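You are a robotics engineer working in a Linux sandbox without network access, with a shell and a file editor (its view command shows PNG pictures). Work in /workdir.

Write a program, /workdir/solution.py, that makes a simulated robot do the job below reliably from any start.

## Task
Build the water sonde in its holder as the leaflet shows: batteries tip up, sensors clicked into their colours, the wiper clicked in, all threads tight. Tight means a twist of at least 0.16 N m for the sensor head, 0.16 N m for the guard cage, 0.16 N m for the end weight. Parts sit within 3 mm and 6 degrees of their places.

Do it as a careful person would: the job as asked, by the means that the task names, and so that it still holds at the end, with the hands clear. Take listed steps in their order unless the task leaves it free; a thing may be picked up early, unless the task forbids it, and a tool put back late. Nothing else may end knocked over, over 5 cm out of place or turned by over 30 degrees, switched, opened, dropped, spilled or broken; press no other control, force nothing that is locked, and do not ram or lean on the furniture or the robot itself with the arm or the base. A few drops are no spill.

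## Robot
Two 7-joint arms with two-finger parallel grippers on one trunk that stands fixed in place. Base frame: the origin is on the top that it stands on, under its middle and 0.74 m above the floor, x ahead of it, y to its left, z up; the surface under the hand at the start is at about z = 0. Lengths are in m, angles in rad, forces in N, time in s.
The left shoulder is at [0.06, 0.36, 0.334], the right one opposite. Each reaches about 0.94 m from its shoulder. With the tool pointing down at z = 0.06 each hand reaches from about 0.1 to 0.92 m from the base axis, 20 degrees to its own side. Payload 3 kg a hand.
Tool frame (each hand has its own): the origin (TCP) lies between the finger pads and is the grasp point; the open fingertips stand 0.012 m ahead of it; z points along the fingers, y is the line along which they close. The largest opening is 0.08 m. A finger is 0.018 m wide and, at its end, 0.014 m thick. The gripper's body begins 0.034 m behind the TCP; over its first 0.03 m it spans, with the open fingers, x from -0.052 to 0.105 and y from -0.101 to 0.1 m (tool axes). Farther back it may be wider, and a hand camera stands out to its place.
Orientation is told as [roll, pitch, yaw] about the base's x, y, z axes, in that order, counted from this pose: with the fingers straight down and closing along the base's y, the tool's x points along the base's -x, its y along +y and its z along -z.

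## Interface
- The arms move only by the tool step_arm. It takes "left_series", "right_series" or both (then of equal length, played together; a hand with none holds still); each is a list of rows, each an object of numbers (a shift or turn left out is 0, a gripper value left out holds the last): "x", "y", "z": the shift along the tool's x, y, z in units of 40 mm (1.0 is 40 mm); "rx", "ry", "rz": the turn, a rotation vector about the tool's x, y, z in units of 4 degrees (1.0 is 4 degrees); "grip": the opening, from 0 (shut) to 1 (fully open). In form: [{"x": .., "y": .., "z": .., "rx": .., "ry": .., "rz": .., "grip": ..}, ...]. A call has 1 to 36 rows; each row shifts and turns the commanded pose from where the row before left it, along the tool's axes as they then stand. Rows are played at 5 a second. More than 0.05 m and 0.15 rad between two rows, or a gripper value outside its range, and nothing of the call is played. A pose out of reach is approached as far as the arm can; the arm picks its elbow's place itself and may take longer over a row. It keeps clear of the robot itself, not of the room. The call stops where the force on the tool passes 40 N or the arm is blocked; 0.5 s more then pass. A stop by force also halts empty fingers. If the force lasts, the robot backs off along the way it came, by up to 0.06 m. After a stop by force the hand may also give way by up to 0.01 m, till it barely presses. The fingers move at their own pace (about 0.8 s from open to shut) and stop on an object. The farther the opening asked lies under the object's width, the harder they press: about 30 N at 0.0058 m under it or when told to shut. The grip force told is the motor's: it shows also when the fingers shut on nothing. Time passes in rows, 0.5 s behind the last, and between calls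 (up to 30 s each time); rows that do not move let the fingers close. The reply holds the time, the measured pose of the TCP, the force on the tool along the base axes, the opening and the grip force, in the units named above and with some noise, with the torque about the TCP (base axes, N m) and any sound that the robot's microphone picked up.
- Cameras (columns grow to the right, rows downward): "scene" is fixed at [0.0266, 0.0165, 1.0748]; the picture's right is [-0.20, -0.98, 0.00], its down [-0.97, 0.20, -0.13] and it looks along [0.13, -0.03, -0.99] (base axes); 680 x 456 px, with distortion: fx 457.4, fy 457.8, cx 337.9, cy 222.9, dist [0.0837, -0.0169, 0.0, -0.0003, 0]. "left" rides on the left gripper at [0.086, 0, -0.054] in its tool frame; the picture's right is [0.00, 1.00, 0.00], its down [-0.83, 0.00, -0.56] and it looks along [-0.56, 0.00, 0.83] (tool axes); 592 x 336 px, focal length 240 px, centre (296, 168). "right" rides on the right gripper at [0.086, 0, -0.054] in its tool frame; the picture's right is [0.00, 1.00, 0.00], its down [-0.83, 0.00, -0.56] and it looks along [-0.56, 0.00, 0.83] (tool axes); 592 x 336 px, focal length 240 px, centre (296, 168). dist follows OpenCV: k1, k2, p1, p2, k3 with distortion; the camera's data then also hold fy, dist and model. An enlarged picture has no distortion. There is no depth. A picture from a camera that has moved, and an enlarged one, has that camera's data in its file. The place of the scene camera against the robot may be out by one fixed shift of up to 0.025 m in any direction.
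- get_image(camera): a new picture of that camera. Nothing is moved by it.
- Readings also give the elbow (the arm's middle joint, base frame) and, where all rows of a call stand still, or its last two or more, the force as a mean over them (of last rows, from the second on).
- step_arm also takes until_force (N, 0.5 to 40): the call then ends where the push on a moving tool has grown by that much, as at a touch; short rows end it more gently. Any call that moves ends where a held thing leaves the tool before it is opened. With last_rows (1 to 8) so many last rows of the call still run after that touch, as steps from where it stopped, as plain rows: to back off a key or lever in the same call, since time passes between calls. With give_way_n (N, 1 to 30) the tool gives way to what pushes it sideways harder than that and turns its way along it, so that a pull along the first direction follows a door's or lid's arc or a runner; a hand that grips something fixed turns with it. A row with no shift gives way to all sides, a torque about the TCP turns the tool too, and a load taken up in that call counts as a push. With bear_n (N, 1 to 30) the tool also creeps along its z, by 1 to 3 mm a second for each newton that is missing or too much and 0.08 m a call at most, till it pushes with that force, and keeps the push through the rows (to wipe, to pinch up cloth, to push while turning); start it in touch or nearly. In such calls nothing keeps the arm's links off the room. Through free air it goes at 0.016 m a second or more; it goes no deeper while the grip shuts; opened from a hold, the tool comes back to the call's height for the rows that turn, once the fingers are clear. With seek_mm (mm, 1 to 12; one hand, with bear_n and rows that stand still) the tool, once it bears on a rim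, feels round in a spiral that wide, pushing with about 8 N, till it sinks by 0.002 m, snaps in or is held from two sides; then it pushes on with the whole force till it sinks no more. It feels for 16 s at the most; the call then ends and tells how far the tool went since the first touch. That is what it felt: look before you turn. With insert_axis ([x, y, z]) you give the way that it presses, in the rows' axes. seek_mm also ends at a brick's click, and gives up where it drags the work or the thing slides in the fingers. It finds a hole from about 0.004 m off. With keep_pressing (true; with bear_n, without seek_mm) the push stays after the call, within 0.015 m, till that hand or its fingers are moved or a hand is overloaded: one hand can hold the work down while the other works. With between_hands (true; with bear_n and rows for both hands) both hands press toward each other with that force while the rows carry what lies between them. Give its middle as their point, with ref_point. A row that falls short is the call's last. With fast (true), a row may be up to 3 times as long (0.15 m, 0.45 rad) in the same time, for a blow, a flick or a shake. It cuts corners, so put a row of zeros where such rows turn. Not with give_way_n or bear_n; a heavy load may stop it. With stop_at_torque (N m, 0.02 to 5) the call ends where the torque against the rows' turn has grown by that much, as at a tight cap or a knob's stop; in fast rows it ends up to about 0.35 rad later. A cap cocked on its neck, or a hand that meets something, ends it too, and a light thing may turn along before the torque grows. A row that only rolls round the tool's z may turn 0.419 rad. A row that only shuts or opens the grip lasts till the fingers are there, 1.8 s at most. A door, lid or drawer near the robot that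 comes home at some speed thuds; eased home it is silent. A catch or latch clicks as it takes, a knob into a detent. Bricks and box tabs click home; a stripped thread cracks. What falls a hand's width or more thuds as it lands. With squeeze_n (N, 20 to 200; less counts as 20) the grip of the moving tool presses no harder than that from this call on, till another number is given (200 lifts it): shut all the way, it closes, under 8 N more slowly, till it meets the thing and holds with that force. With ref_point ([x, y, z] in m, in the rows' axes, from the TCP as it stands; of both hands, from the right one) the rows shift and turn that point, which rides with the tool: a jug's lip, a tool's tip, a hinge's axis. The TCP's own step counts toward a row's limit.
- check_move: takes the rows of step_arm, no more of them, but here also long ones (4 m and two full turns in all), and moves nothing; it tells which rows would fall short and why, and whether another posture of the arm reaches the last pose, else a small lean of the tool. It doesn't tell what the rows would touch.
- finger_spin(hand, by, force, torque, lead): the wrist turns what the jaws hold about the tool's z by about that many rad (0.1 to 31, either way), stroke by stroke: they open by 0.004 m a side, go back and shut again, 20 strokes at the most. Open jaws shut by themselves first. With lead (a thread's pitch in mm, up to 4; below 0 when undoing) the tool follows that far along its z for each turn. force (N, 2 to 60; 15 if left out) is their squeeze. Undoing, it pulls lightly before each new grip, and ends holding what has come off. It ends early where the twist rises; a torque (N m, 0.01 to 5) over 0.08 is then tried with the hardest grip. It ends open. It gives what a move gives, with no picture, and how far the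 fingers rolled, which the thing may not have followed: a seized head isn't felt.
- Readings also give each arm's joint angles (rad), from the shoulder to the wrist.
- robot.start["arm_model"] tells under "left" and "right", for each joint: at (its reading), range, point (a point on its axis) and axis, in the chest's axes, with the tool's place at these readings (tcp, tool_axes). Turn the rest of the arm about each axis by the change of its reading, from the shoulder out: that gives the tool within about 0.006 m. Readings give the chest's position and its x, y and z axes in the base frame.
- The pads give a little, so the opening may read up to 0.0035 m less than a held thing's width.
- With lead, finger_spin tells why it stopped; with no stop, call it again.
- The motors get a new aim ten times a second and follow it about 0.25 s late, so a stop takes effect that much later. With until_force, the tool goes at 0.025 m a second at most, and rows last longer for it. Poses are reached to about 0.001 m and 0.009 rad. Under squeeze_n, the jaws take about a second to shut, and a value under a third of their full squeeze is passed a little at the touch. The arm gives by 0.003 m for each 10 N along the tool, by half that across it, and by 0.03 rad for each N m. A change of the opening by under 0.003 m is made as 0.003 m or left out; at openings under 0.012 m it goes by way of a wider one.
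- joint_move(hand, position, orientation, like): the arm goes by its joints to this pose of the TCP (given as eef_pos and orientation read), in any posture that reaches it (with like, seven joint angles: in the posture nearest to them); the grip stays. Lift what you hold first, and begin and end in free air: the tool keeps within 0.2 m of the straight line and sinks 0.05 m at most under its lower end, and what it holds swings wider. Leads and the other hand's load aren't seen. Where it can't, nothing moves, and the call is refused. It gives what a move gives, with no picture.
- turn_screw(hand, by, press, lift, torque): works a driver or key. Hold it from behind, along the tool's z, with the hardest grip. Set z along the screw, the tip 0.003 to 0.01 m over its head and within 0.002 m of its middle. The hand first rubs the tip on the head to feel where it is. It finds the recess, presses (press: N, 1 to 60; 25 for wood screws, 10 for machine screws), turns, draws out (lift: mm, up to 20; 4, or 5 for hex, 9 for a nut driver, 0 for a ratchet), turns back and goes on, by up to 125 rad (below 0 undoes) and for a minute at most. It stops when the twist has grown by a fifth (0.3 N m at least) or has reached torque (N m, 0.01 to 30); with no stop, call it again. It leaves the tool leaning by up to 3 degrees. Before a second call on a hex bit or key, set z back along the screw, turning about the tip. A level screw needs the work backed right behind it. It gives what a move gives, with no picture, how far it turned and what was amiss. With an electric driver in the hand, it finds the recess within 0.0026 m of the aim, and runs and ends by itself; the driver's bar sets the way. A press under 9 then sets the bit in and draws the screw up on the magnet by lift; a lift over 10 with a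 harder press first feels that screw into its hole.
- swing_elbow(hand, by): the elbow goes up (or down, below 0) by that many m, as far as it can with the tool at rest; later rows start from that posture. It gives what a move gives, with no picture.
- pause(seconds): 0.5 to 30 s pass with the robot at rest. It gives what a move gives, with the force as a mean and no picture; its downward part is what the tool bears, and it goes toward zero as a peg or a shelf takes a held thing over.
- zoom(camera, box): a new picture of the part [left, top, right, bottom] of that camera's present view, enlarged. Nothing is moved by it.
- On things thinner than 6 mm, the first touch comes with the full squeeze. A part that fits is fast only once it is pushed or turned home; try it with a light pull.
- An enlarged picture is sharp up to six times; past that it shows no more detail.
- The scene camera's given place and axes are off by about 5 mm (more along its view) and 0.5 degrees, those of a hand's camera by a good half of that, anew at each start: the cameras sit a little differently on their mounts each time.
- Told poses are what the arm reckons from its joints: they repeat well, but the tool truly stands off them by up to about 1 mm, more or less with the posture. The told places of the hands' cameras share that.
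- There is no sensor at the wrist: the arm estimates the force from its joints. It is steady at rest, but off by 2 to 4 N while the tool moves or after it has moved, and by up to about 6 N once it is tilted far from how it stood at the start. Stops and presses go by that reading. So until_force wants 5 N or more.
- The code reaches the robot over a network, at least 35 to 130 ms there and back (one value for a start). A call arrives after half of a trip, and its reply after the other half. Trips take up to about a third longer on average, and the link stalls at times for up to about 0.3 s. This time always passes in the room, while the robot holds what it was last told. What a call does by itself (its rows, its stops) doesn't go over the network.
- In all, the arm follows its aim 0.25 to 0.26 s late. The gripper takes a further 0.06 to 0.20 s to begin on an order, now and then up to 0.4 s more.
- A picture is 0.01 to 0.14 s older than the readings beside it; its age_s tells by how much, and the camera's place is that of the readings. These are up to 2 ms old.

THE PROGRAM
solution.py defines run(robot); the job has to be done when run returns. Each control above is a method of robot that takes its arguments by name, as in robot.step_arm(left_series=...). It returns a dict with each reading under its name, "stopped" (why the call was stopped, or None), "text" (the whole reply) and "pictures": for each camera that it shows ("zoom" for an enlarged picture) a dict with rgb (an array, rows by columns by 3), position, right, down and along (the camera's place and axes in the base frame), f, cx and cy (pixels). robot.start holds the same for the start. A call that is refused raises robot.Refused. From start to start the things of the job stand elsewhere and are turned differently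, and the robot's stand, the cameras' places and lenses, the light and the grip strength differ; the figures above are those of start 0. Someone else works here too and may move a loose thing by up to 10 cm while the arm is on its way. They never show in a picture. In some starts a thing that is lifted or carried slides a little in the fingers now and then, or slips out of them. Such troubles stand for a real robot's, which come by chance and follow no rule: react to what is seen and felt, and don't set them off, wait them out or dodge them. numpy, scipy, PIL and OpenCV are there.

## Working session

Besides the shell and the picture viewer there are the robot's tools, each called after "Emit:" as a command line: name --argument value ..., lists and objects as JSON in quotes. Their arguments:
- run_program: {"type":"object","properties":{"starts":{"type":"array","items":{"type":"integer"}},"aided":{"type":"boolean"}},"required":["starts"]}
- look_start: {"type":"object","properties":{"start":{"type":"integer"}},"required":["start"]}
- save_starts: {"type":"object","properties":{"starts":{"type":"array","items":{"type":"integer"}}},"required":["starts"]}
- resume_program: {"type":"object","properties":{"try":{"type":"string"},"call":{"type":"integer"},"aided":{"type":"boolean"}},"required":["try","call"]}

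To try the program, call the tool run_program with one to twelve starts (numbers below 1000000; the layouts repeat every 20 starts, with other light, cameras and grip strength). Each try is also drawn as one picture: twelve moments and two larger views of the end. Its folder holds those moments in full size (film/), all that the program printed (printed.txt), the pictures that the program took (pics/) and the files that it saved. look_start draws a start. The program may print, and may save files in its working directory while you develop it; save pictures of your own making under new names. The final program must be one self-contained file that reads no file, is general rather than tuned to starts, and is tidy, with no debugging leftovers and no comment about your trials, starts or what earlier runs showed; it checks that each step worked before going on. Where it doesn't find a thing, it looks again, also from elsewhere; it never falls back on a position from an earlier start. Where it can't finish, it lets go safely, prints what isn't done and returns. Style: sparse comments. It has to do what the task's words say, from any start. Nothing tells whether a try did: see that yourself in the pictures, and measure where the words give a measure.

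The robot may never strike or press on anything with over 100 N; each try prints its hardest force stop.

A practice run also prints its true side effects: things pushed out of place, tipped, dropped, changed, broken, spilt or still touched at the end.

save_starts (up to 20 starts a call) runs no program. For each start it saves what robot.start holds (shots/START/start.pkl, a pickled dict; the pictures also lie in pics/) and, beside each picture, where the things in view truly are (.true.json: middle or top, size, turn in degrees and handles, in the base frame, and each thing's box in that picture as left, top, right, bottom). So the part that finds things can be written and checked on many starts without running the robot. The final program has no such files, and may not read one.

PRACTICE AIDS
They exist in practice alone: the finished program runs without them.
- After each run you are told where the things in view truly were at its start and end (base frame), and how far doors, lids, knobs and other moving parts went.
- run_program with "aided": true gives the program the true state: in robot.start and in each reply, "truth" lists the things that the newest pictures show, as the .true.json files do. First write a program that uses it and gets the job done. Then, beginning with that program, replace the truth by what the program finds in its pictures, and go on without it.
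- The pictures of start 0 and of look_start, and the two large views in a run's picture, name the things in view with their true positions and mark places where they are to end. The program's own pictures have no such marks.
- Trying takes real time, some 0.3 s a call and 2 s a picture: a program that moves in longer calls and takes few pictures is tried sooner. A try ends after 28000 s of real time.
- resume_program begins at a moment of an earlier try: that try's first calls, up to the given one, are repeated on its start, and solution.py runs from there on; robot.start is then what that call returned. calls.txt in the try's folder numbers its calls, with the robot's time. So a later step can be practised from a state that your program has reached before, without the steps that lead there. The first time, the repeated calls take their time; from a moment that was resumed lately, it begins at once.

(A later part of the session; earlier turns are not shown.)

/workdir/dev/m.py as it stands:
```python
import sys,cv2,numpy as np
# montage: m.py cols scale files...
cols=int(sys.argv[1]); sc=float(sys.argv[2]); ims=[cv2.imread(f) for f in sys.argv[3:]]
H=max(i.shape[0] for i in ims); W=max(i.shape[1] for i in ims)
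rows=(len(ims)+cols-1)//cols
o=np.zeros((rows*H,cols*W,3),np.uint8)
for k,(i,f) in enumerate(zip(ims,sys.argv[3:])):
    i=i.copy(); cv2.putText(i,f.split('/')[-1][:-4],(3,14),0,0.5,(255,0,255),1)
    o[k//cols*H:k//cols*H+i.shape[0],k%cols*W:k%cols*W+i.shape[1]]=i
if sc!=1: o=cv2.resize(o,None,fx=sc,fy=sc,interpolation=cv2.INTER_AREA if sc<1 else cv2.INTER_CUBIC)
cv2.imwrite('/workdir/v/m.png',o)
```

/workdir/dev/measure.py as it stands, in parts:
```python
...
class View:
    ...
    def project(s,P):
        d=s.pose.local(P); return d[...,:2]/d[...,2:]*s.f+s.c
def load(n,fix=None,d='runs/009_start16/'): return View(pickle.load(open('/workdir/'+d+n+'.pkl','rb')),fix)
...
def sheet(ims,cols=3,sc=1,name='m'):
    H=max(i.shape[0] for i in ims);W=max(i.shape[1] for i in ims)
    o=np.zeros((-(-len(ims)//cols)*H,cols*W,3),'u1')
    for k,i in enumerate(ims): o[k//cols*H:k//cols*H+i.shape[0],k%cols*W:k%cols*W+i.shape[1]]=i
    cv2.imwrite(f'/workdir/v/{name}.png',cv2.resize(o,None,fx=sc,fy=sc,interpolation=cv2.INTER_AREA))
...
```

Emit:
run_program --starts '[20,21,22,23,24,25]' --aided true

```text
start 20: the program crashed; ended at 0 s after 0 calls; force stops 0; side effects: none; picture: runs/017_start20/film.png
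truly, at the start (base frame, m): battery housing middle [0.11, 0.22, 0.037], turned -62.0 degrees; green battery middle [0.226, 0.195, 0.025], turned -17.0 degrees; green battery middle [0.426, -0.026, 0.025], turned -160.0 degrees; green battery middle [0.451, 0.222, 0.025], turned -110.0 degrees; green battery middle [0.374, 0.037, 0.025], turned -11.0 degrees; drying capsule middle [0.266, 0.25, 0.036], turned -89.0 degrees; sensor head middle [0.126, 0.12, 0.029], turned -100.0 degrees; acidity sensor middle [0.345, -0.163, 0.032], turned -118.0 degrees; conductivity sensor middle [0.374, -0.229, 0.036], turned -118.0 degrees; oxygen sensor middle [0.324, -0.203, 0.04], turned -118.0 degrees; turbidity sensor middle [0.394, -0.189, 0.044], turned -118.0 degrees; wiper middle [0.2, -0.373, 0.006], turned 138.0 degrees; guard cage middle [0.134, 0.018, 0.029], turned 8.0 degrees; end weight middle [0.357, 0.116, 0.01], turned -92.0 degrees; leaflet middle [0.584, -0.036, 0.133], turned -93.0 degrees; sensor block middle [0.349, -0.216, 0.015], turned -118.0 degrees
truly, at the end (base frame, m): battery housing middle [0.11, 0.22, 0.037], turned -62.0 degrees; green battery middle [0.226, 0.195, 0.025], turned -17.0 degrees; green battery middle [0.426, -0.026, 0.025], turned -160.0 degrees; green battery middle [0.451, 0.222, 0.025], turned -110.0 degrees; green battery middle [0.374, 0.037, 0.025], turned -11.0 degrees; drying capsule middle [0.266, 0.25, 0.036], turned -89.0 degrees; sensor head middle [0.126, 0.12, 0.029], turned -100.0 degrees; acidity sensor middle [0.345, -0.163, 0.032], turned -118.0 degrees; conductivity sensor middle [0.374, -0.229, 0.036], turned -118.0 degrees; oxygen sensor middle [0.324, -0.203, 0.04], turned -118.0 degrees; turbidity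 sensor middle [0.394, -0.189, 0.044], turned -118.0 degrees; wiper middle [0.2, -0.373, 0.006], turned 138.0 degrees; guard cage middle [0.134, 0.018, 0.029], turned 8.0 degrees; end weight middle [0.357, 0.116, 0.01], turned -92.0 degrees; leaflet middle [0.584, -0.036, 0.133], turned -93.0 degrees; sensor block middle [0.349, -0.216, 0.015], turned -118.0 degrees
Traceback (most recent call last):
  File "solution.py", line 3, in run
    b=C(robot); t0=time.time()
                   ^^^^
NameError: name 'time' is not defined. Did you forget to import 'time'?

start 21: the program crashed; ended at 0 s after 0 calls; force stops 0; side effects: none; picture: runs/017_start21/film.png
truly, at the start (base frame, m): battery housing middle [0.381, 0.078, 0.037], turned -158.0 degrees; green battery middle [0.361, 0.345, 0.025], turned -70.0 degrees; green battery middle [0.468, -0.167, 0.025], turned -174.0 degrees; green battery middle [0.348, 0.295, 0.025], turned 109.0 degrees; green battery middle [0.315, 0.111, 0.025], turned -42.0 degrees; drying capsule middle [0.501, 0.137, 0.036], turned -87.0 degrees; sensor head middle [0.248, -0.107, 0.029], turned 7.0 degrees; acidity sensor middle [0.353, -0.271, 0.032], turned -96.0 degrees; conductivity sensor middle [0.404, -0.322, 0.036], turned -96.0 degrees; oxygen sensor middle [0.348, -0.316, 0.04], turned -96.0 degrees; turbidity sensor middle [0.408, -0.277, 0.044], turned -96.0 degrees; wiper middle [0.438, -0.533, 0.006], turned -71.0 degrees; guard cage middle [0.168, -0.222, 0.029], turned -164.0 degrees; end weight middle [0.512, -0.336, 0.01], turned -59.0 degrees; cell block middle [0.498, 0.182, 0.012], turned -87.0 degrees; leaflet middle [0.69, -0.131, 0.133], turned -86.0 degrees
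truly, at the end (base frame, m): battery housing middle [0.381, 0.078, 0.037], turned -158.0 degrees; green battery middle [0.361, 0.345, 0.025], turned -70.0 degrees; green battery middle [0.468, -0.167, 0.025], turned -174.0 degrees; green battery middle [0.348, 0.295, 0.025], turned 109.0 degrees; green battery middle [0.315, 0.111, 0.025], turned -42.0 degrees; drying capsule middle [0.501, 0.137, 0.036], turned -87.0 degrees; sensor head middle [0.248, -0.107, 0.029], turned 7.0 degrees; acidity sensor middle [0.353, -0.271, 0.032], turned -96.0 degrees; conductivity sensor middle [0.404, -0.322, 0.036], turned -96.0 degrees; oxygen sensor middle [0.348, -0.316, 0.04], turned -96.0 degrees; turbidity sensor middle [0.408, -0.277, 0.044], turned -96.0 degrees; wiper middle [0.438, -0.533, 0.006], turned -71.0 degrees; guard cage middle [0.168, -0.222, 0.029], turned -164.0 degrees; end weight middle [0.512, -0.336, 0.01], turned -59.0 degrees; cell block middle [0.498, 0.182, 0.012], turned -87.0 degrees; leaflet middle [0.69, -0.131, 0.133], turned -86.0 degrees
Traceback (most recent call last):
  File "solution.py", line 3, in run
    b=C(robot); t0=time.time()
                   ^^^^
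NameError: name 'time' is not defined. Did you forget to import 'time'?

start 22: the program crashed; ended at 0 s after 0 calls; force stops 0; side effects: none; picture: runs/017_start22/film.png
truly, at the start (base frame, m): battery housing middle [0.409, 0.059, 0.037], turned -65.0 degrees; green battery middle [0.133, 0.111, 0.025], turned 10.0 degrees; green battery middle [0.307, 0.175, 0.025], turned -95.0 degrees; green battery middle [0.34, 0.133, 0.025], turned -35.0 degrees; green battery middle [0.403, 0.159, 0.025], turned 26.0 degrees; drying capsule middle [0.297, 0.32, 0.036], turned -97.0 degrees; sensor head middle [0.106, 0.189, 0.029], turned 84.0 degrees; acidity sensor middle [0.249, -0.183, 0.032], turned -100.0 degrees; conductivity sensor middle [0.296, -0.237, 0.036], turned -100.0 degrees; oxygen sensor middle [0.241, -0.227, 0.04], turned -100.0 degrees; turbidity sensor middle [0.304, -0.193, 0.044], turned -100.0 degrees; wiper middle [0.276, -0.348, 0.006], turned -89.0 degrees; guard cage middle [0.405, -0.124, 0.029], turned 94.0 degrees; end weight middle [0.108, 0.045, 0.01], turned -169.0 degrees; sample bottle middle [0.66, -0.37, 0.068], turned -107.0 degrees; leaflet middle [0.586, 0.078, 0.133], turned -88.0 degrees
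truly, at the end (base frame, m): battery housing middle [0.409, 0.059, 0.037], turned -65.0 degrees; green battery middle [0.133, 0.111, 0.025], turned 10.0 degrees; green battery middle [0.307, 0.175, 0.025], turned -95.0 degrees; green battery middle [0.34, 0.133, 0.025], turned -35.0 degrees; green battery middle [0.403, 0.159, 0.025], turned 26.0 degrees; drying capsule middle [0.297, 0.32, 0.036], turned -97.0 degrees; sensor head middle [0.106, 0.189, 0.029], turned 84.0 degrees; acidity sensor middle [0.249, -0.183, 0.032], turned -100.0 degrees; conductivity sensor middle [0.296, -0.237, 0.036], turned -100.0 degrees; oxygen sensor middle [0.241, -0.227, 0.04], turned -100.0 degrees; turbidity sensor middle [0.304, -0.193, 0.044], turned -100.0 degrees; wiper middle [0.276, -0.348, 0.006], turned -89.0 degrees; guard cage middle [0.405, -0.124, 0.029], turned 94.0 degrees; end weight middle [0.108, 0.045, 0.01], turned -169.0 degrees; sample bottle middle [0.66, -0.37, 0.068], turned -107.0 degrees; leaflet middle [0.586, 0.078, 0.133], turned -88.0 degrees
Traceback (most recent call last):
  File "solution.py", line 3, in run
    b=C(robot); t0=time.time()
                   ^^^^
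NameError: name 'time' is not defined. Did you forget to import 'time'?

start 23: the program crashed; ended at 0 s after 0 calls; force stops 0; side effects: none; picture: runs/017_start23/film.png
truly, at the start (base frame, m): battery housing middle [0.458, 0.075, 0.037], turned -113.0 degrees; green battery middle [0.403, 0.292, 0.025], turned 9.0 degrees; green battery middle [0.447, -0.016, 0.025], turned -96.0 degrees; green battery middle [0.098, 0.181, 0.025], turned 22.0 degrees; green battery middle [0.441, 0.239, 0.025], turned 147.0 degrees; drying capsule middle [0.28, 0.191, 0.036], turned -108.0 degrees; sensor head middle [0.161, 0.045, 0.029], turned -3.0 degrees; acidity sensor middle [0.248, -0.279, 0.032], turned -102.0 degrees; conductivity sensor middle [0.294, -0.335, 0.036], turned -102.0 degrees; oxygen sensor middle [0.239, -0.323, 0.04], turned -102.0 degrees; turbidity sensor middle [0.303, -0.291, 0.044], turned -102.0 degrees; wiper middle [0.354, -0.137, 0.006], turned -73.0 degrees; guard cage middle [0.412, -0.289, 0.029], turned -127.0 degrees; end weight middle [0.17, -0.158, 0.01], turned 32.0 degrees; leaflet middle [0.638, -0.061, 0.133], turned -93.0 degrees; sensor block middle [0.266, -0.329, 0.015], turned -102.0 degrees
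truly, at the end (base frame, m): battery housing middle [0.458, 0.075, 0.037], turned -113.0 degrees; green battery middle [0.403, 0.292, 0.025], turned 9.0 degrees; green battery middle [0.447, -0.016, 0.025], turned -96.0 degrees; green battery middle [0.098, 0.181, 0.025], turned 22.0 degrees; green battery middle [0.441, 0.239, 0.025], turned 147.0 degrees; drying capsule middle [0.28, 0.191, 0.036], turned -108.0 degrees; sensor head middle [0.161, 0.045, 0.029], turned -3.0 degrees; acidity sensor middle [0.248, -0.279, 0.032], turned -102.0 degrees; conductivity sensor middle [0.294, -0.335, 0.036], turned -102.0 degrees; oxygen sensor middle [0.239, -0.323, 0.04], turned -102.0 degrees; turbidity sensor middle [0.303, -0.291, 0.044], turned -102.0 degrees; wiper middle [0.354, -0.137, 0.006], turned -73.0 degrees; guard cage middle [0.412, -0.289, 0.029], turned -127.0 degrees; end weight middle [0.17, -0.158, 0.01], turned 32.0 degrees; leaflet middle [0.638, -0.061, 0.133], turned -93.0 degrees; sensor block middle [0.266, -0.329, 0.015], turned -102.0 degrees
Traceback (most recent call last):
  File "solution.py", line 3, in run
    b=C(robot); t0=time.time()
                   ^^^^
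NameError: name 'time' is not defined. Did you forget to import 'time'?

start 24: the program crashed; ended at 0 s after 0 calls; force stops 0; side effects: none; picture: runs/017_start24/film.png
truly, at the start (base frame, m): battery housing middle [0.253, 0.283, 0.037], turned 44.0 degrees; green battery middle [0.569, 0.1, 0.025], turned -74.0 degrees; green battery middle [0.462, 0.01, 0.025], turned 38.0 degrees; green battery middle [0.419, -0.057, 0.025], turned 53.0 degrees; green battery middle [0.114, 0.177, 0.025], turned -6.0 degrees; drying capsule middle [0.374, 0.072, 0.036], turned -99.0 degrees; sensor head middle [0.519, -0.149, 0.029], turned -112.0 degrees; acidity sensor middle [0.306, -0.438, 0.032], turned -72.0 degrees; conductivity sensor middle [0.373, -0.463, 0.036], turned -72.0 degrees; oxygen sensor middle [0.32, -0.48, 0.04], turned -72.0 degrees; turbidity sensor middle [0.359, -0.42, 0.044], turned -72.0 degrees; wiper middle [0.5, -0.471, 0.006], turned 111.0 degrees; guard cage middle [0.339, -0.319, 0.029], turned -106.0 degrees; end weight middle [0.196, -0.189, 0.01], turned 101.0 degrees; leaflet middle [0.673, -0.187, 0.133], turned -89.0 degrees; sensor block middle [0.347, -0.471, 0.015], turned -72.0 degrees
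truly, at the end (base frame, m): battery housing middle [0.253, 0.283, 0.037], turned 44.0 degrees; green battery middle [0.569, 0.1, 0.025], turned -74.0 degrees; green battery middle [0.462, 0.01, 0.025], turned 38.0 degrees; green battery middle [0.419, -0.057, 0.025], turned 53.0 degrees; green battery middle [0.114, 0.177, 0.025], turned -6.0 degrees; drying capsule middle [0.374, 0.072, 0.036], turned -99.0 degrees; sensor head middle [0.519, -0.149, 0.029], turned -112.0 degrees; acidity sensor middle [0.306, -0.438, 0.032], turned -72.0 degrees; conductivity sensor middle [0.373, -0.463, 0.036], turned -72.0 degrees; oxygen sensor middle [0.32, -0.48, 0.04], turned -72.0 degrees; turbidity sensor middle [0.359, -0.42, 0.044], turned -72.0 degrees; wiper middle [0.5, -0.471, 0.006], turned 111.0 degrees; guard cage middle [0.339, -0.319, 0.029], turned -106.0 degrees; end weight middle [0.196, -0.189, 0.01], turned 101.0 degrees; leaflet middle [0.673, -0.187, 0.133], turned -89.0 degrees; sensor block middle [0.347, -0.471, 0.015], turned -72.0 degrees
Traceback (most recent call last):
  File "solution.py", line 3, in run
    b=C(robot); t0=time.time()
                   ^^^^
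NameError: name 'time' is not defined. Did you forget to import 'time'?

start 25: the program crashed; ended at 0 s after 0 calls; force stops 0; side effects: none; picture: runs/017_start25/film.png
truly, at the start (base frame, m): battery housing middle [0.364, 0.329, 0.037], turned -157.0 degrees; green battery middle [0.399, 0.557, 0.025], turned 156.0 degrees; green battery middle [0.411, 0.254, 0.025], turned -157.0 degrees; green battery middle [0.482, 0.215, 0.025], turned -100.0 degrees; green battery middle [0.162, 0.495, 0.025], turned -36.0 degrees; drying capsule middle [0.505, 0.406, 0.036], turned -82.0 degrees; sensor head middle [0.312, 0.044, 0.029], turned 70.0 degrees; acidity sensor middle [0.371, -0.045, 0.032], turned -106.0 degrees; conductivity sensor middle [0.412, -0.104, 0.036], turned -106.0 degrees; oxygen sensor middle [0.358, -0.088, 0.04], turned -106.0 degrees; turbidity sensor middle [0.424, -0.06, 0.044], turned -106.0 degrees; wiper middle [0.208, 0.072, 0.006], turned -132.0 degrees; guard cage middle [0.274, -0.293, 0.029], turned 117.0 degrees; end weight middle [0.252, -0.075, 0.01], turned 128.0 degrees; cell block middle [0.499, 0.451, 0.012], turned -82.0 degrees; leaflet middle [0.686, 0.044, 0.133], turned -91.0 degrees
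truly, at the end (base frame, m): battery housing middle [0.364, 0.329, 0.037], turned -157.0 degrees; green battery middle [0.399, 0.557, 0.025], turned 156.0 degrees; green battery middle [0.411, 0.254, 0.025], turned -157.0 degrees; green battery middle [0.482, 0.215, 0.025], turned -100.0 degrees; green battery middle [0.162, 0.495, 0.025], turned -36.0 degrees; drying capsule middle [0.505, 0.406, 0.036], turned -82.0 degrees; sensor head middle [0.312, 0.044, 0.029], turned 70.0 degrees; acidity sensor middle [0.371, -0.045, 0.032], turned -106.0 degrees; conductivity sensor middle [0.412, -0.104, 0.036], turned -106.0 degrees; oxygen sensor middle [0.358, -0.088, 0.04], turned -106.0 degrees; turbidity sensor middle [0.424, -0.06, 0.044], turned -106.0 degrees; wiper middle [0.208, 0.072, 0.006], turned -132.0 degrees; guard cage middle [0.274, -0.293, 0.029], turned 117.0 degrees; end weight middle [0.252, -0.075, 0.01], turned 128.0 degrees; cell block middle [0.499, 0.451, 0.012], turned -82.0 degrees; leaflet middle [0.686, 0.044, 0.133], turned -91.0 degrees
Traceback (most recent call last):
  File "solution.py", line 3, in run
    b=C(robot); t0=time.time()
                   ^^^^
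NameError: name 'time' is not defined. Did you forget to import 'time'?
```

```bash
cd /workdir && sed -i '1a import time' solution.py && rm -rf runs/017_* && python3 -c "
import runpy; runpy.run_path('solution.py')"
```

```text
(no output)
```

Emit:
run_program --starts '[20,21,22,23,24,25]' --aided true

```text
start 20: the program ran to its end; ended at 29 s after 28 calls; force stops 0; side effects: none; picture: runs/018_start20/film.png
truly, at the start (base frame, m): battery housing middle [0.11, 0.22, 0.037], turned -62.0 degrees; green battery middle [0.226, 0.195, 0.025], turned -17.0 degrees; green battery middle [0.426, -0.026, 0.025], turned -160.0 degrees; green battery middle [0.451, 0.222, 0.025], turned -110.0 degrees; green battery middle [0.374, 0.037, 0.025], turned -11.0 degrees; drying capsule middle [0.266, 0.25, 0.036], turned -89.0 degrees; sensor head middle [0.126, 0.12, 0.029], turned -100.0 degrees; acidity sensor middle [0.345, -0.163, 0.032], turned -118.0 degrees; conductivity sensor middle [0.374, -0.229, 0.036], turned -118.0 degrees; oxygen sensor middle [0.324, -0.203, 0.04], turned -118.0 degrees; turbidity sensor middle [0.394, -0.189, 0.044], turned -118.0 degrees; wiper middle [0.2, -0.373, 0.006], turned 138.0 degrees; guard cage middle [0.134, 0.018, 0.029], turned 8.0 degrees; end weight middle [0.357, 0.116, 0.01], turned -92.0 degrees; leaflet middle [0.584, -0.036, 0.133], turned -93.0 degrees; sensor block middle [0.349, -0.216, 0.015], turned -118.0 degrees
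truly, at the end (base frame, m): battery housing middle [0.11, 0.22, 0.037], turned -62.0 degrees; green battery middle [0.226, 0.195, 0.025], turned -17.0 degrees; green battery middle [0.426, -0.026, 0.025], turned -160.0 degrees; green battery middle [0.451, 0.222, 0.025], turned -110.0 degrees; green battery middle [0.374, 0.037, 0.025], turned -11.0 degrees; drying capsule middle [0.266, 0.25, 0.036], turned -89.0 degrees; sensor head middle [0.126, 0.12, 0.029], turned -100.0 degrees; acidity sensor middle [0.345, -0.163, 0.032], turned -118.0 degrees; conductivity sensor middle [0.374, -0.229, 0.036], turned -118.0 degrees; oxygen sensor middle [0.324, -0.203, 0.04], turned -118.0 degrees; turbidity sensor middle [0.394, -0.189, 0.044], turned -118.0 degrees; wiper middle [0.2, -0.373, 0.006], turned 138.0 degrees; guard cage middle [0.134, 0.018, 0.029], turned 8.0 degrees; end weight middle [0.357, 0.116, 0.01], turned -92.0 degrees; leaflet middle [0.584, -0.036, 0.133], turned -93.0 degrees; sensor block middle [0.349, -0.216, 0.015], turned -118.0 degrees
5 4 12 21:09:02

start 21: the program ran to its end; ended at 30 s after 28 calls; force stops 0; side effects: none; picture: runs/018_start21/film.png
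truly, at the start (base frame, m): battery housing middle [0.381, 0.078, 0.037], turned -158.0 degrees; green battery middle [0.361, 0.345, 0.025], turned -70.0 degrees; green battery middle [0.468, -0.167, 0.025], turned -174.0 degrees; green battery middle [0.348, 0.295, 0.025], turned 109.0 degrees; green battery middle [0.315, 0.111, 0.025], turned -42.0 degrees; drying capsule middle [0.501, 0.137, 0.036], turned -87.0 degrees; sensor head middle [0.248, -0.107, 0.029], turned 7.0 degrees; acidity sensor middle [0.353, -0.271, 0.032], turned -96.0 degrees; conductivity sensor middle [0.404, -0.322, 0.036], turned -96.0 degrees; oxygen sensor middle [0.348, -0.316, 0.04], turned -96.0 degrees; turbidity sensor middle [0.408, -0.277, 0.044], turned -96.0 degrees; wiper middle [0.438, -0.533, 0.006], turned -71.0 degrees; guard cage middle [0.168, -0.222, 0.029], turned -164.0 degrees; end weight middle [0.512, -0.336, 0.01], turned -59.0 degrees; cell block middle [0.498, 0.182, 0.012], turned -87.0 degrees; leaflet middle [0.69, -0.131, 0.133], turned -86.0 degrees
truly, at the end (base frame, m): battery housing middle [0.381, 0.078, 0.037], turned -158.0 degrees; green battery middle [0.361, 0.345, 0.025], turned -70.0 degrees; green battery middle [0.468, -0.167, 0.025], turned -174.0 degrees; green battery middle [0.348, 0.295, 0.025], turned 109.0 degrees; green battery middle [0.315, 0.111, 0.025], turned -42.0 degrees; drying capsule middle [0.501, 0.137, 0.036], turned -87.0 degrees; sensor head middle [0.248, -0.107, 0.029], turned 7.0 degrees; acidity sensor middle [0.353, -0.271, 0.032], turned -96.0 degrees; conductivity sensor middle [0.404, -0.322, 0.036], turned -96.0 degrees; oxygen sensor middle [0.348, -0.316, 0.04], turned -96.0 degrees; turbidity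 sensor middle [0.408, -0.277, 0.044], turned -96.0 degrees; wiper middle [0.438, -0.533, 0.006], turned -71.0 degrees; guard cage middle [0.168, -0.222, 0.029], turned -164.0 degrees; end weight middle [0.512, -0.336, 0.01], turned -59.0 degrees; leaflet middle [0.69, -0.131, 0.133], turned -86.0 degrees; cell block middle [0.498, 0.182, 0.012], turned -87.0 degrees
5 4 13 21:08:55

start 22: the program ran to its end; ended at 31 s after 28 calls; force stops 0; side effects: none; picture: runs/018_start22/film.png
truly, at the start (base frame, m): battery housing middle [0.409, 0.059, 0.037], turned -65.0 degrees; green battery middle [0.133, 0.111, 0.025], turned 10.0 degrees; green battery middle [0.307, 0.175, 0.025], turned -95.0 degrees; green battery middle [0.34, 0.133, 0.025], turned -35.0 degrees; green battery middle [0.403, 0.159, 0.025], turned 26.0 degrees; drying capsule middle [0.297, 0.32, 0.036], turned -97.0 degrees; sensor head middle [0.106, 0.189, 0.029], turned 84.0 degrees; acidity sensor middle [0.249, -0.183, 0.032], turned -100.0 degrees; conductivity sensor middle [0.296, -0.237, 0.036], turned -100.0 degrees; oxygen sensor middle [0.241, -0.227, 0.04], turned -100.0 degrees; turbidity sensor middle [0.304, -0.193, 0.044], turned -100.0 degrees; wiper middle [0.276, -0.348, 0.006], turned -89.0 degrees; guard cage middle [0.405, -0.124, 0.029], turned 94.0 degrees; end weight middle [0.108, 0.045, 0.01], turned -169.0 degrees; sample bottle middle [0.66, -0.37, 0.068], turned -107.0 degrees; leaflet middle [0.586, 0.078, 0.133], turned -88.0 degrees
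truly, at the end (base frame, m): battery housing middle [0.409, 0.059, 0.037], turned -65.0 degrees; green battery middle [0.133, 0.111, 0.025], turned 10.0 degrees; green battery middle [0.307, 0.175, 0.025], turned -95.0 degrees; green battery middle [0.34, 0.133, 0.025], turned -35.0 degrees; green battery middle [0.403, 0.159, 0.025], turned 26.0 degrees; drying capsule middle [0.297, 0.32, 0.036], turned -97.0 degrees; sensor head middle [0.106, 0.189, 0.029], turned 84.0 degrees; acidity sensor middle [0.249, -0.183, 0.032], turned -100.0 degrees; conductivity sensor middle [0.296, -0.237, 0.036], turned -100.0 degrees; oxygen sensor middle [0.241, -0.227, 0.04], turned -100.0 degrees; turbidity sensor middle [0.304, -0.193, 0.044], turned -100.0 degrees; wiper middle [0.276, -0.348, 0.006], turned -89.0 degrees; guard cage middle [0.405, -0.124, 0.029], turned 94.0 degrees; end weight middle [0.108, 0.045, 0.01], turned -169.0 degrees; leaflet middle [0.586, 0.078, 0.133], turned -88.0 degrees; sensor block middle [0.268, -0.232, 0.015], turned -100.0 degrees
5 4 13 21:08:56

start 23: the program ran to its end; ended at 30 s after 28 calls; force stops 0; side effects: none; picture: runs/018_start23/film.png
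truly, at the start (base frame, m): battery housing middle [0.458, 0.075, 0.037], turned -113.0 degrees; green battery middle [0.403, 0.292, 0.025], turned 9.0 degrees; green battery middle [0.447, -0.016, 0.025], turned -96.0 degrees; green battery middle [0.098, 0.181, 0.025], turned 22.0 degrees; green battery middle [0.441, 0.239, 0.025], turned 147.0 degrees; drying capsule middle [0.28, 0.191, 0.036], turned -108.0 degrees; sensor head middle [0.161, 0.045, 0.029], turned -3.0 degrees; acidity sensor middle [0.248, -0.279, 0.032], turned -102.0 degrees; conductivity sensor middle [0.294, -0.335, 0.036], turned -102.0 degrees; oxygen sensor middle [0.239, -0.323, 0.04], turned -102.0 degrees; turbidity sensor middle [0.303, -0.291, 0.044], turned -102.0 degrees; wiper middle [0.354, -0.137, 0.006], turned -73.0 degrees; guard cage middle [0.412, -0.289, 0.029], turned -127.0 degrees; end weight middle [0.17, -0.158, 0.01], turned 32.0 degrees; leaflet middle [0.638, -0.061, 0.133], turned -93.0 degrees; sensor block middle [0.266, -0.329, 0.015], turned -102.0 degrees
truly, at the end (base frame, m): battery housing middle [0.458, 0.075, 0.037], turned -113.0 degrees; green battery middle [0.403, 0.292, 0.025], turned 9.0 degrees; green battery middle [0.447, -0.016, 0.025], turned -96.0 degrees; green battery middle [0.098, 0.181, 0.025], turned 22.0 degrees; green battery middle [0.441, 0.239, 0.025], turned 147.0 degrees; drying capsule middle [0.28, 0.191, 0.036], turned -108.0 degrees; sensor head middle [0.161, 0.045, 0.029], turned -3.0 degrees; acidity sensor middle [0.248, -0.279, 0.032], turned -102.0 degrees; wiper middle [0.354, -0.137, 0.006], turned -73.0 degrees; guard cage middle [0.412, -0.289, 0.029], turned -127.0 degrees; end weight middle [0.17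, -0.158, 0.01], turned 32.0 degrees; leaflet middle [0.638, -0.061, 0.133], turned -93.0 degrees; cell block middle [0.294, 0.233, 0.012], turned -108.0 degrees; sensor block middle [0.266, -0.329, 0.015], turned -102.0 degrees
6 4 13 21:08:55

start 24: the program ran to its end; ended at 31 s after 28 calls; force stops 0; side effects: none; picture: runs/018_start24/film.png
truly, at the start (base frame, m): battery housing middle [0.253, 0.283, 0.037], turned 44.0 degrees; green battery middle [0.569, 0.1, 0.025], turned -74.0 degrees; green battery middle [0.462, 0.01, 0.025], turned 38.0 degrees; green battery middle [0.419, -0.057, 0.025], turned 53.0 degrees; green battery middle [0.114, 0.177, 0.025], turned -6.0 degrees; drying capsule middle [0.374, 0.072, 0.036], turned -99.0 degrees; sensor head middle [0.519, -0.149, 0.029], turned -112.0 degrees; acidity sensor middle [0.306, -0.438, 0.032], turned -72.0 degrees; conductivity sensor middle [0.373, -0.463, 0.036], turned -72.0 degrees; oxygen sensor middle [0.32, -0.48, 0.04], turned -72.0 degrees; turbidity sensor middle [0.359, -0.42, 0.044], turned -72.0 degrees; wiper middle [0.5, -0.471, 0.006], turned 111.0 degrees; guard cage middle [0.339, -0.319, 0.029], turned -106.0 degrees; end weight middle [0.196, -0.189, 0.01], turned 101.0 degrees; leaflet middle [0.673, -0.187, 0.133], turned -89.0 degrees; sensor block middle [0.347, -0.471, 0.015], turned -72.0 degrees
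truly, at the end (base frame, m): battery housing middle [0.253, 0.283, 0.037], turned 44.0 degrees; green battery middle [0.569, 0.1, 0.025], turned -74.0 degrees; green battery middle [0.462, 0.01, 0.025], turned 38.0 degrees; green battery middle [0.419, -0.057, 0.025], turned 53.0 degrees; green battery middle [0.114, 0.177, 0.025], turned -6.0 degrees; drying capsule middle [0.374, 0.072, 0.036], turned -99.0 degrees; sensor head middle [0.519, -0.149, 0.029], turned -112.0 degrees; acidity sensor middle [0.306, -0.438, 0.032], turned -72.0 degrees; conductivity sensor middle [0.373, -0.463, 0.036], turned -72.0 degrees; oxygen sensor middle [0.32, -0.48, 0.04], turned -72.0 degrees; turbidity sensor middle [0.359, -0.42, 0.044], turned -72.0 degrees; wiper middle [0.5, -0.471, 0.006], turned 111.0 degrees; guard cage middle [0.339, -0.319, 0.029], turned -106.0 degrees; end weight middle [0.196, -0.189, 0.01], turned 101.0 degrees; cell block middle [0.38, 0.117, 0.012], turned -99.0 degrees; leaflet middle [0.673, -0.187, 0.133], turned -89.0 degrees
5 4 12 21:08:55

start 25: the program ran to its end; ended at 30 s after 28 calls; force stops 0; side effects: none; picture: runs/018_start25/film.png
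truly, at the start (base frame, m): battery housing middle [0.364, 0.329, 0.037], turned -157.0 degrees; green battery middle [0.399, 0.557, 0.025], turned 156.0 degrees; green battery middle [0.411, 0.254, 0.025], turned -157.0 degrees; green battery middle [0.482, 0.215, 0.025], turned -100.0 degrees; green battery middle [0.162, 0.495, 0.025], turned -36.0 degrees; drying capsule middle [0.505, 0.406, 0.036], turned -82.0 degrees; sensor head middle [0.312, 0.044, 0.029], turned 70.0 degrees; acidity sensor middle [0.371, -0.045, 0.032], turned -106.0 degrees; conductivity sensor middle [0.412, -0.104, 0.036], turned -106.0 degrees; oxygen sensor middle [0.358, -0.088, 0.04], turned -106.0 degrees; turbidity sensor middle [0.424, -0.06, 0.044], turned -106.0 degrees; wiper middle [0.208, 0.072, 0.006], turned -132.0 degrees; guard cage middle [0.274, -0.293, 0.029], turned 117.0 degrees; end weight middle [0.252, -0.075, 0.01], turned 128.0 degrees; cell block middle [0.499, 0.451, 0.012], turned -82.0 degrees; leaflet middle [0.686, 0.044, 0.133], turned -91.0 degrees
truly, at the end (base frame, m): battery housing middle [0.364, 0.329, 0.037], turned -157.0 degrees; green battery middle [0.399, 0.557, 0.025], turned 156.0 degrees; green battery middle [0.411, 0.254, 0.025], turned -157.0 degrees; green battery middle [0.482, 0.215, 0.025], turned -100.0 degrees; drying capsule middle [0.505, 0.406, 0.036], turned -82.0 degrees; sensor head middle [0.312, 0.044, 0.029], turned 70.0 degrees; acidity sensor middle [0.371, -0.045, 0.032], turned -106.0 degrees; conductivity sensor middle [0.412, -0.104, 0.036], turned -106.0 degrees; oxygen sensor middle [0.358, -0.088, 0.04], turned -106.0 degrees; turbidity sensor middle [0.424, -0.06, 0.044], turned -106.0 degrees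; wiper middle [0.208, 0.072, 0.006], turned -132.0 degrees; guard cage middle [0.274, -0.293, 0.029], turned 117.0 degrees; end weight middle [0.252, -0.075, 0.01], turned 128.0 degrees; sensor block middle [0.385, -0.096, 0.015], turned -106.0 degrees; leaflet middle [0.686, 0.044, 0.133], turned -91.0 degrees
5 4 12 21:09:03
```

```bash
cd /workdir && mkdir -p data && for s in 20 21 22 23 24 25; do cp runs/018_start$s/data.pkl data/$s.pkl; done && cat > dev/mos.py <<'E'
exec(open('/workdir/dev/measure.py').read())
ims=[]
for s in range(20,26):
    d=pickle.load(open(f'/workdir/data/{s}.pkl','rb'))
    xs=np.arange(0.85,-0.05,-0.001); ys=np.arange(0.75,-0.75,-0.001)
    G=np.stack(np.broadcast_arrays(xs[:,None],ys[None,:],0),-1)
    out=np.zeros(G.shape,'u1')
    for t in d['tiles']:
        v=View(t); uv=v.project(G).astype('f4'); H,W=v.rgb.shape[:2]
        m=(uv[...,0]>1)&(uv[...,0]<W-2)&(uv[...,1]>1)&(uv[...,1]<H-2)
        out[m]=cv2.remap(v.rgb,uv[...,0],uv[...,1],cv2.INTER_LINEAR)[m]
    if s==20: print([(t['rgb'].shape,round(t['f']),round(t['cx']),round(t['cy']),np.round(t['along'],3).tolist()) for t in d['tiles']], d['full'].keys())
    ims.append(out[...,::-1])
sheet(ims,2,0.62)
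E
python3 dev/mos.py
```

```text
[((455, 680, 3), 1335, 973, 646, [0.219, 0.042, -0.975]), ((455, 680, 3), 1292, 956, 213, [0.219, 0.042, -0.975]), ((455, 680, 3), 1337, 974, -220, [0.219, 0.042, -0.975]), ((455, 680, 3), 1291, 332, 636, [0.219, 0.042, -0.975]), ((455, 680, 3), 1286, 332, 213, [0.219, 0.042, -0.975]), ((455, 680, 3), 1291, 333, -205, [0.219, 0.042, -0.975]), ((455, 680, 3), 1336, -308, 646, [0.219, 0.042, -0.975]), ((455, 680, 3), 1292, -289, 213, [0.219, 0.042, -0.975]), ((455, 680, 3), 1337, -308, -220, [0.219, 0.042, -0.975])] dict_keys(['position', 'right', 'down', 'along', 'f', 'cx', 'cy', 'fy', 'dist', 'model', 'age_s', 'rgb', 'truth'])
```

View /workdir/v/m.png

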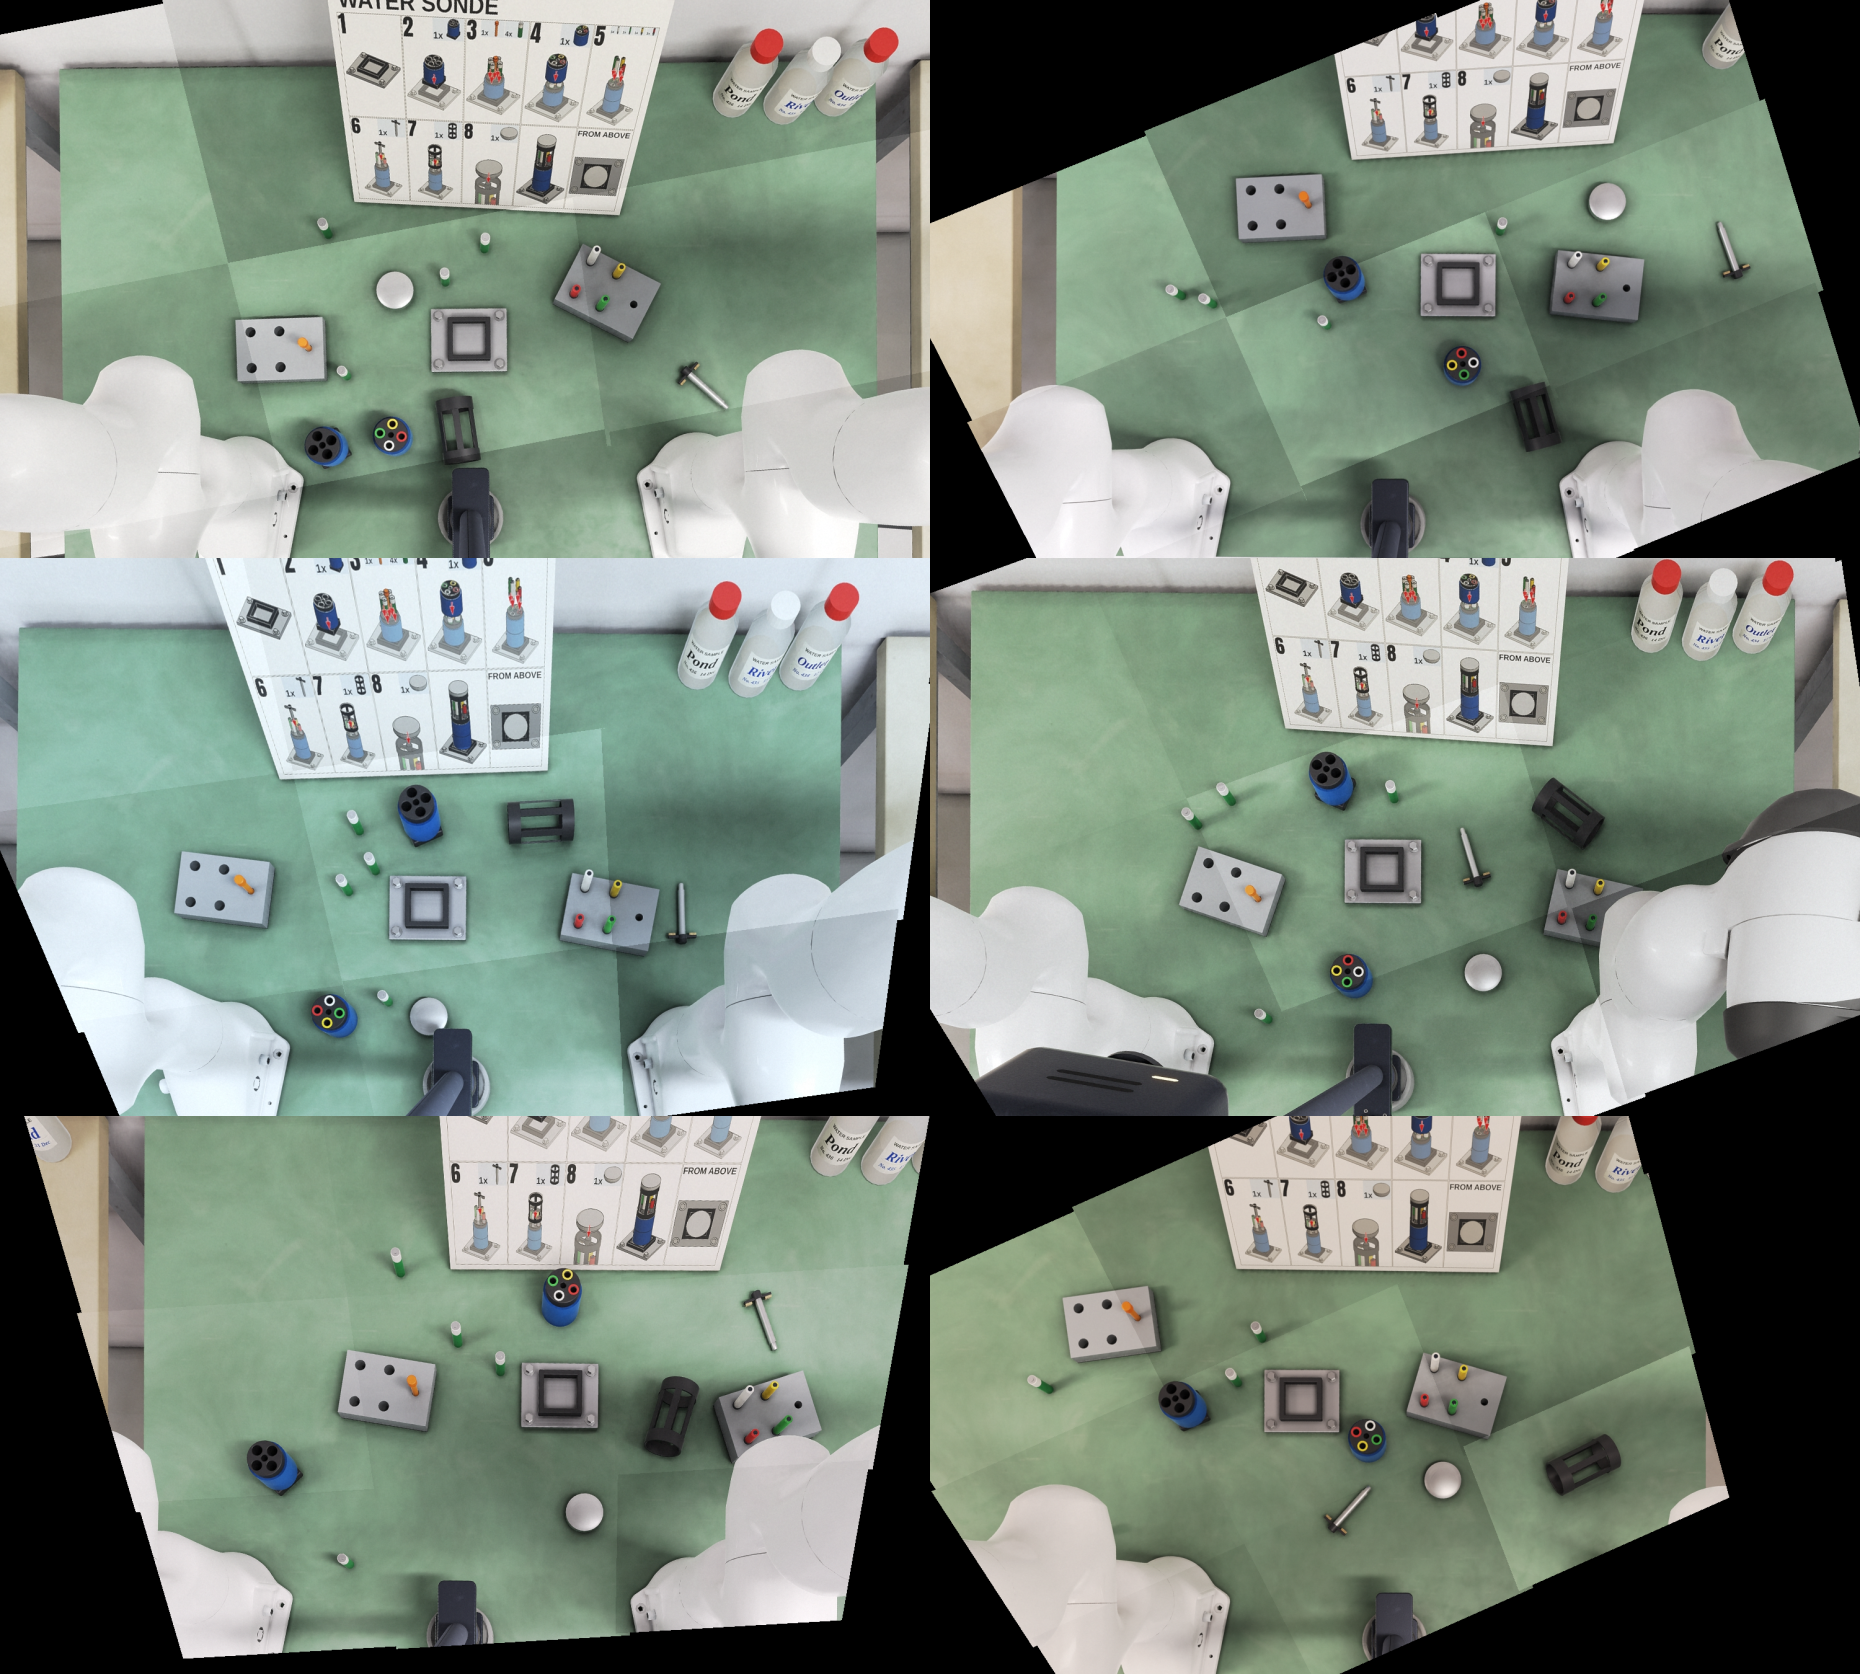

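```bash
cd /workdir && python3 dev/m.py 3 1.0 runs/008_start10/{r0,r1,r2,r3,r4,r5,r6,l0,l1}.png; cat runs/008_start10/solution.py | head -40
```

```text
import sys; sys.path.insert(0,'/workdir/dev')
from lib0 import *
from kin0 import *
def run(robot):
    b=B(robot)
    rad=np.radians
    ch={h:Chain(robot.start['arm_model'][h],np.array(robot.start['chest position'])) for h in('left','right')}
    def jm(h,q):
        p,R,_,_=ch[h].forward(np.array(q)); t=b.last['clock']; q0=np.array(b.last[h+'_joint angles'])
        try:
            r=b.call('joint_move',hand=h,position=p[0].tolist(),orientation=ori(R[0]).tolist(),like=list(q))
        except robot.Refused as e:
            print('refused',q,e); return
        b.show(h,r,p[0]); print('   took',round(r['clock']-t,2),'maxdq',np.abs(q-q0).max().round(2),'q',r[h+'_joint angles'],q, 'fk err',np.round(1000*(ch[h].forward(np.array(r[h+'_joint angles']))[0][0]-r[h+'_eef_pos']),1))
    def Q(h): print('   q',b.last[h+'_joint angles'])
    for h in('left','right'):
        p,R=b.pose(h); b.go(h,[([p[0],p[1],0.4],None)])
    jm('left',[-1.57,-0.2,0,2.2,0,1.14,0])
    jm('right',[-0.5,-0.2,0,2.2,0,1.14,0])
    jm('right',[-1.57,-0.2,0,2.2,0,1.14,0])
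    b.pic('left','l0'); b.pic('right','r0'); b.pic('scene','s0')
    jm('left',[-1.57,-0.2,0,2.2,0,0.2,0]); b.pic('left','l1')
    jm('right',[-1.57,-0.2,0,2.2,0,0.2,0]); b.pic('right','r1')
    jm('right',[0.7,-0.2,0,2.4,0,0.94,0.7]); 
    jm('right',[0.7,-0.2,0,2.4,0,0.94,-2.3]); b.pic('right','r2')
    jm('right',[0.7,-0.1,0,2.4,0,0.84,-2.3]); 
    jm('right',[0.7,0.0,0,2.4,0,0.3,-2.3]);  b.pic('right','r3')
    jm('right',[0.7,0.0,0,2.0,0,0.0,0.7]);  b.pic('right','r4')
    jm('right',[-0.2,0.3,0.9,2.3,-0.3,0.7,0.7]); 
    p,R=b.pose('right')
    for i in range(2):
        b.go('right',[(p+[0,0,-0.06],None)]); Q('right')
        b.go('right',[(p,None)]); Q('right')
    b.go('right',[([0.3,-0.1,0.25],down(rad(120)))]); Q('right'); b.pic('right','r5')
    b.go('right',[([0.25,0.1,0.25],down(rad(200-40)))]); Q('right'); b.pic('right','r6')
    for k in range(6):
        r=b.call('step_arm',right_series=[{'x':0.0125}]); b.show('right',r)
```

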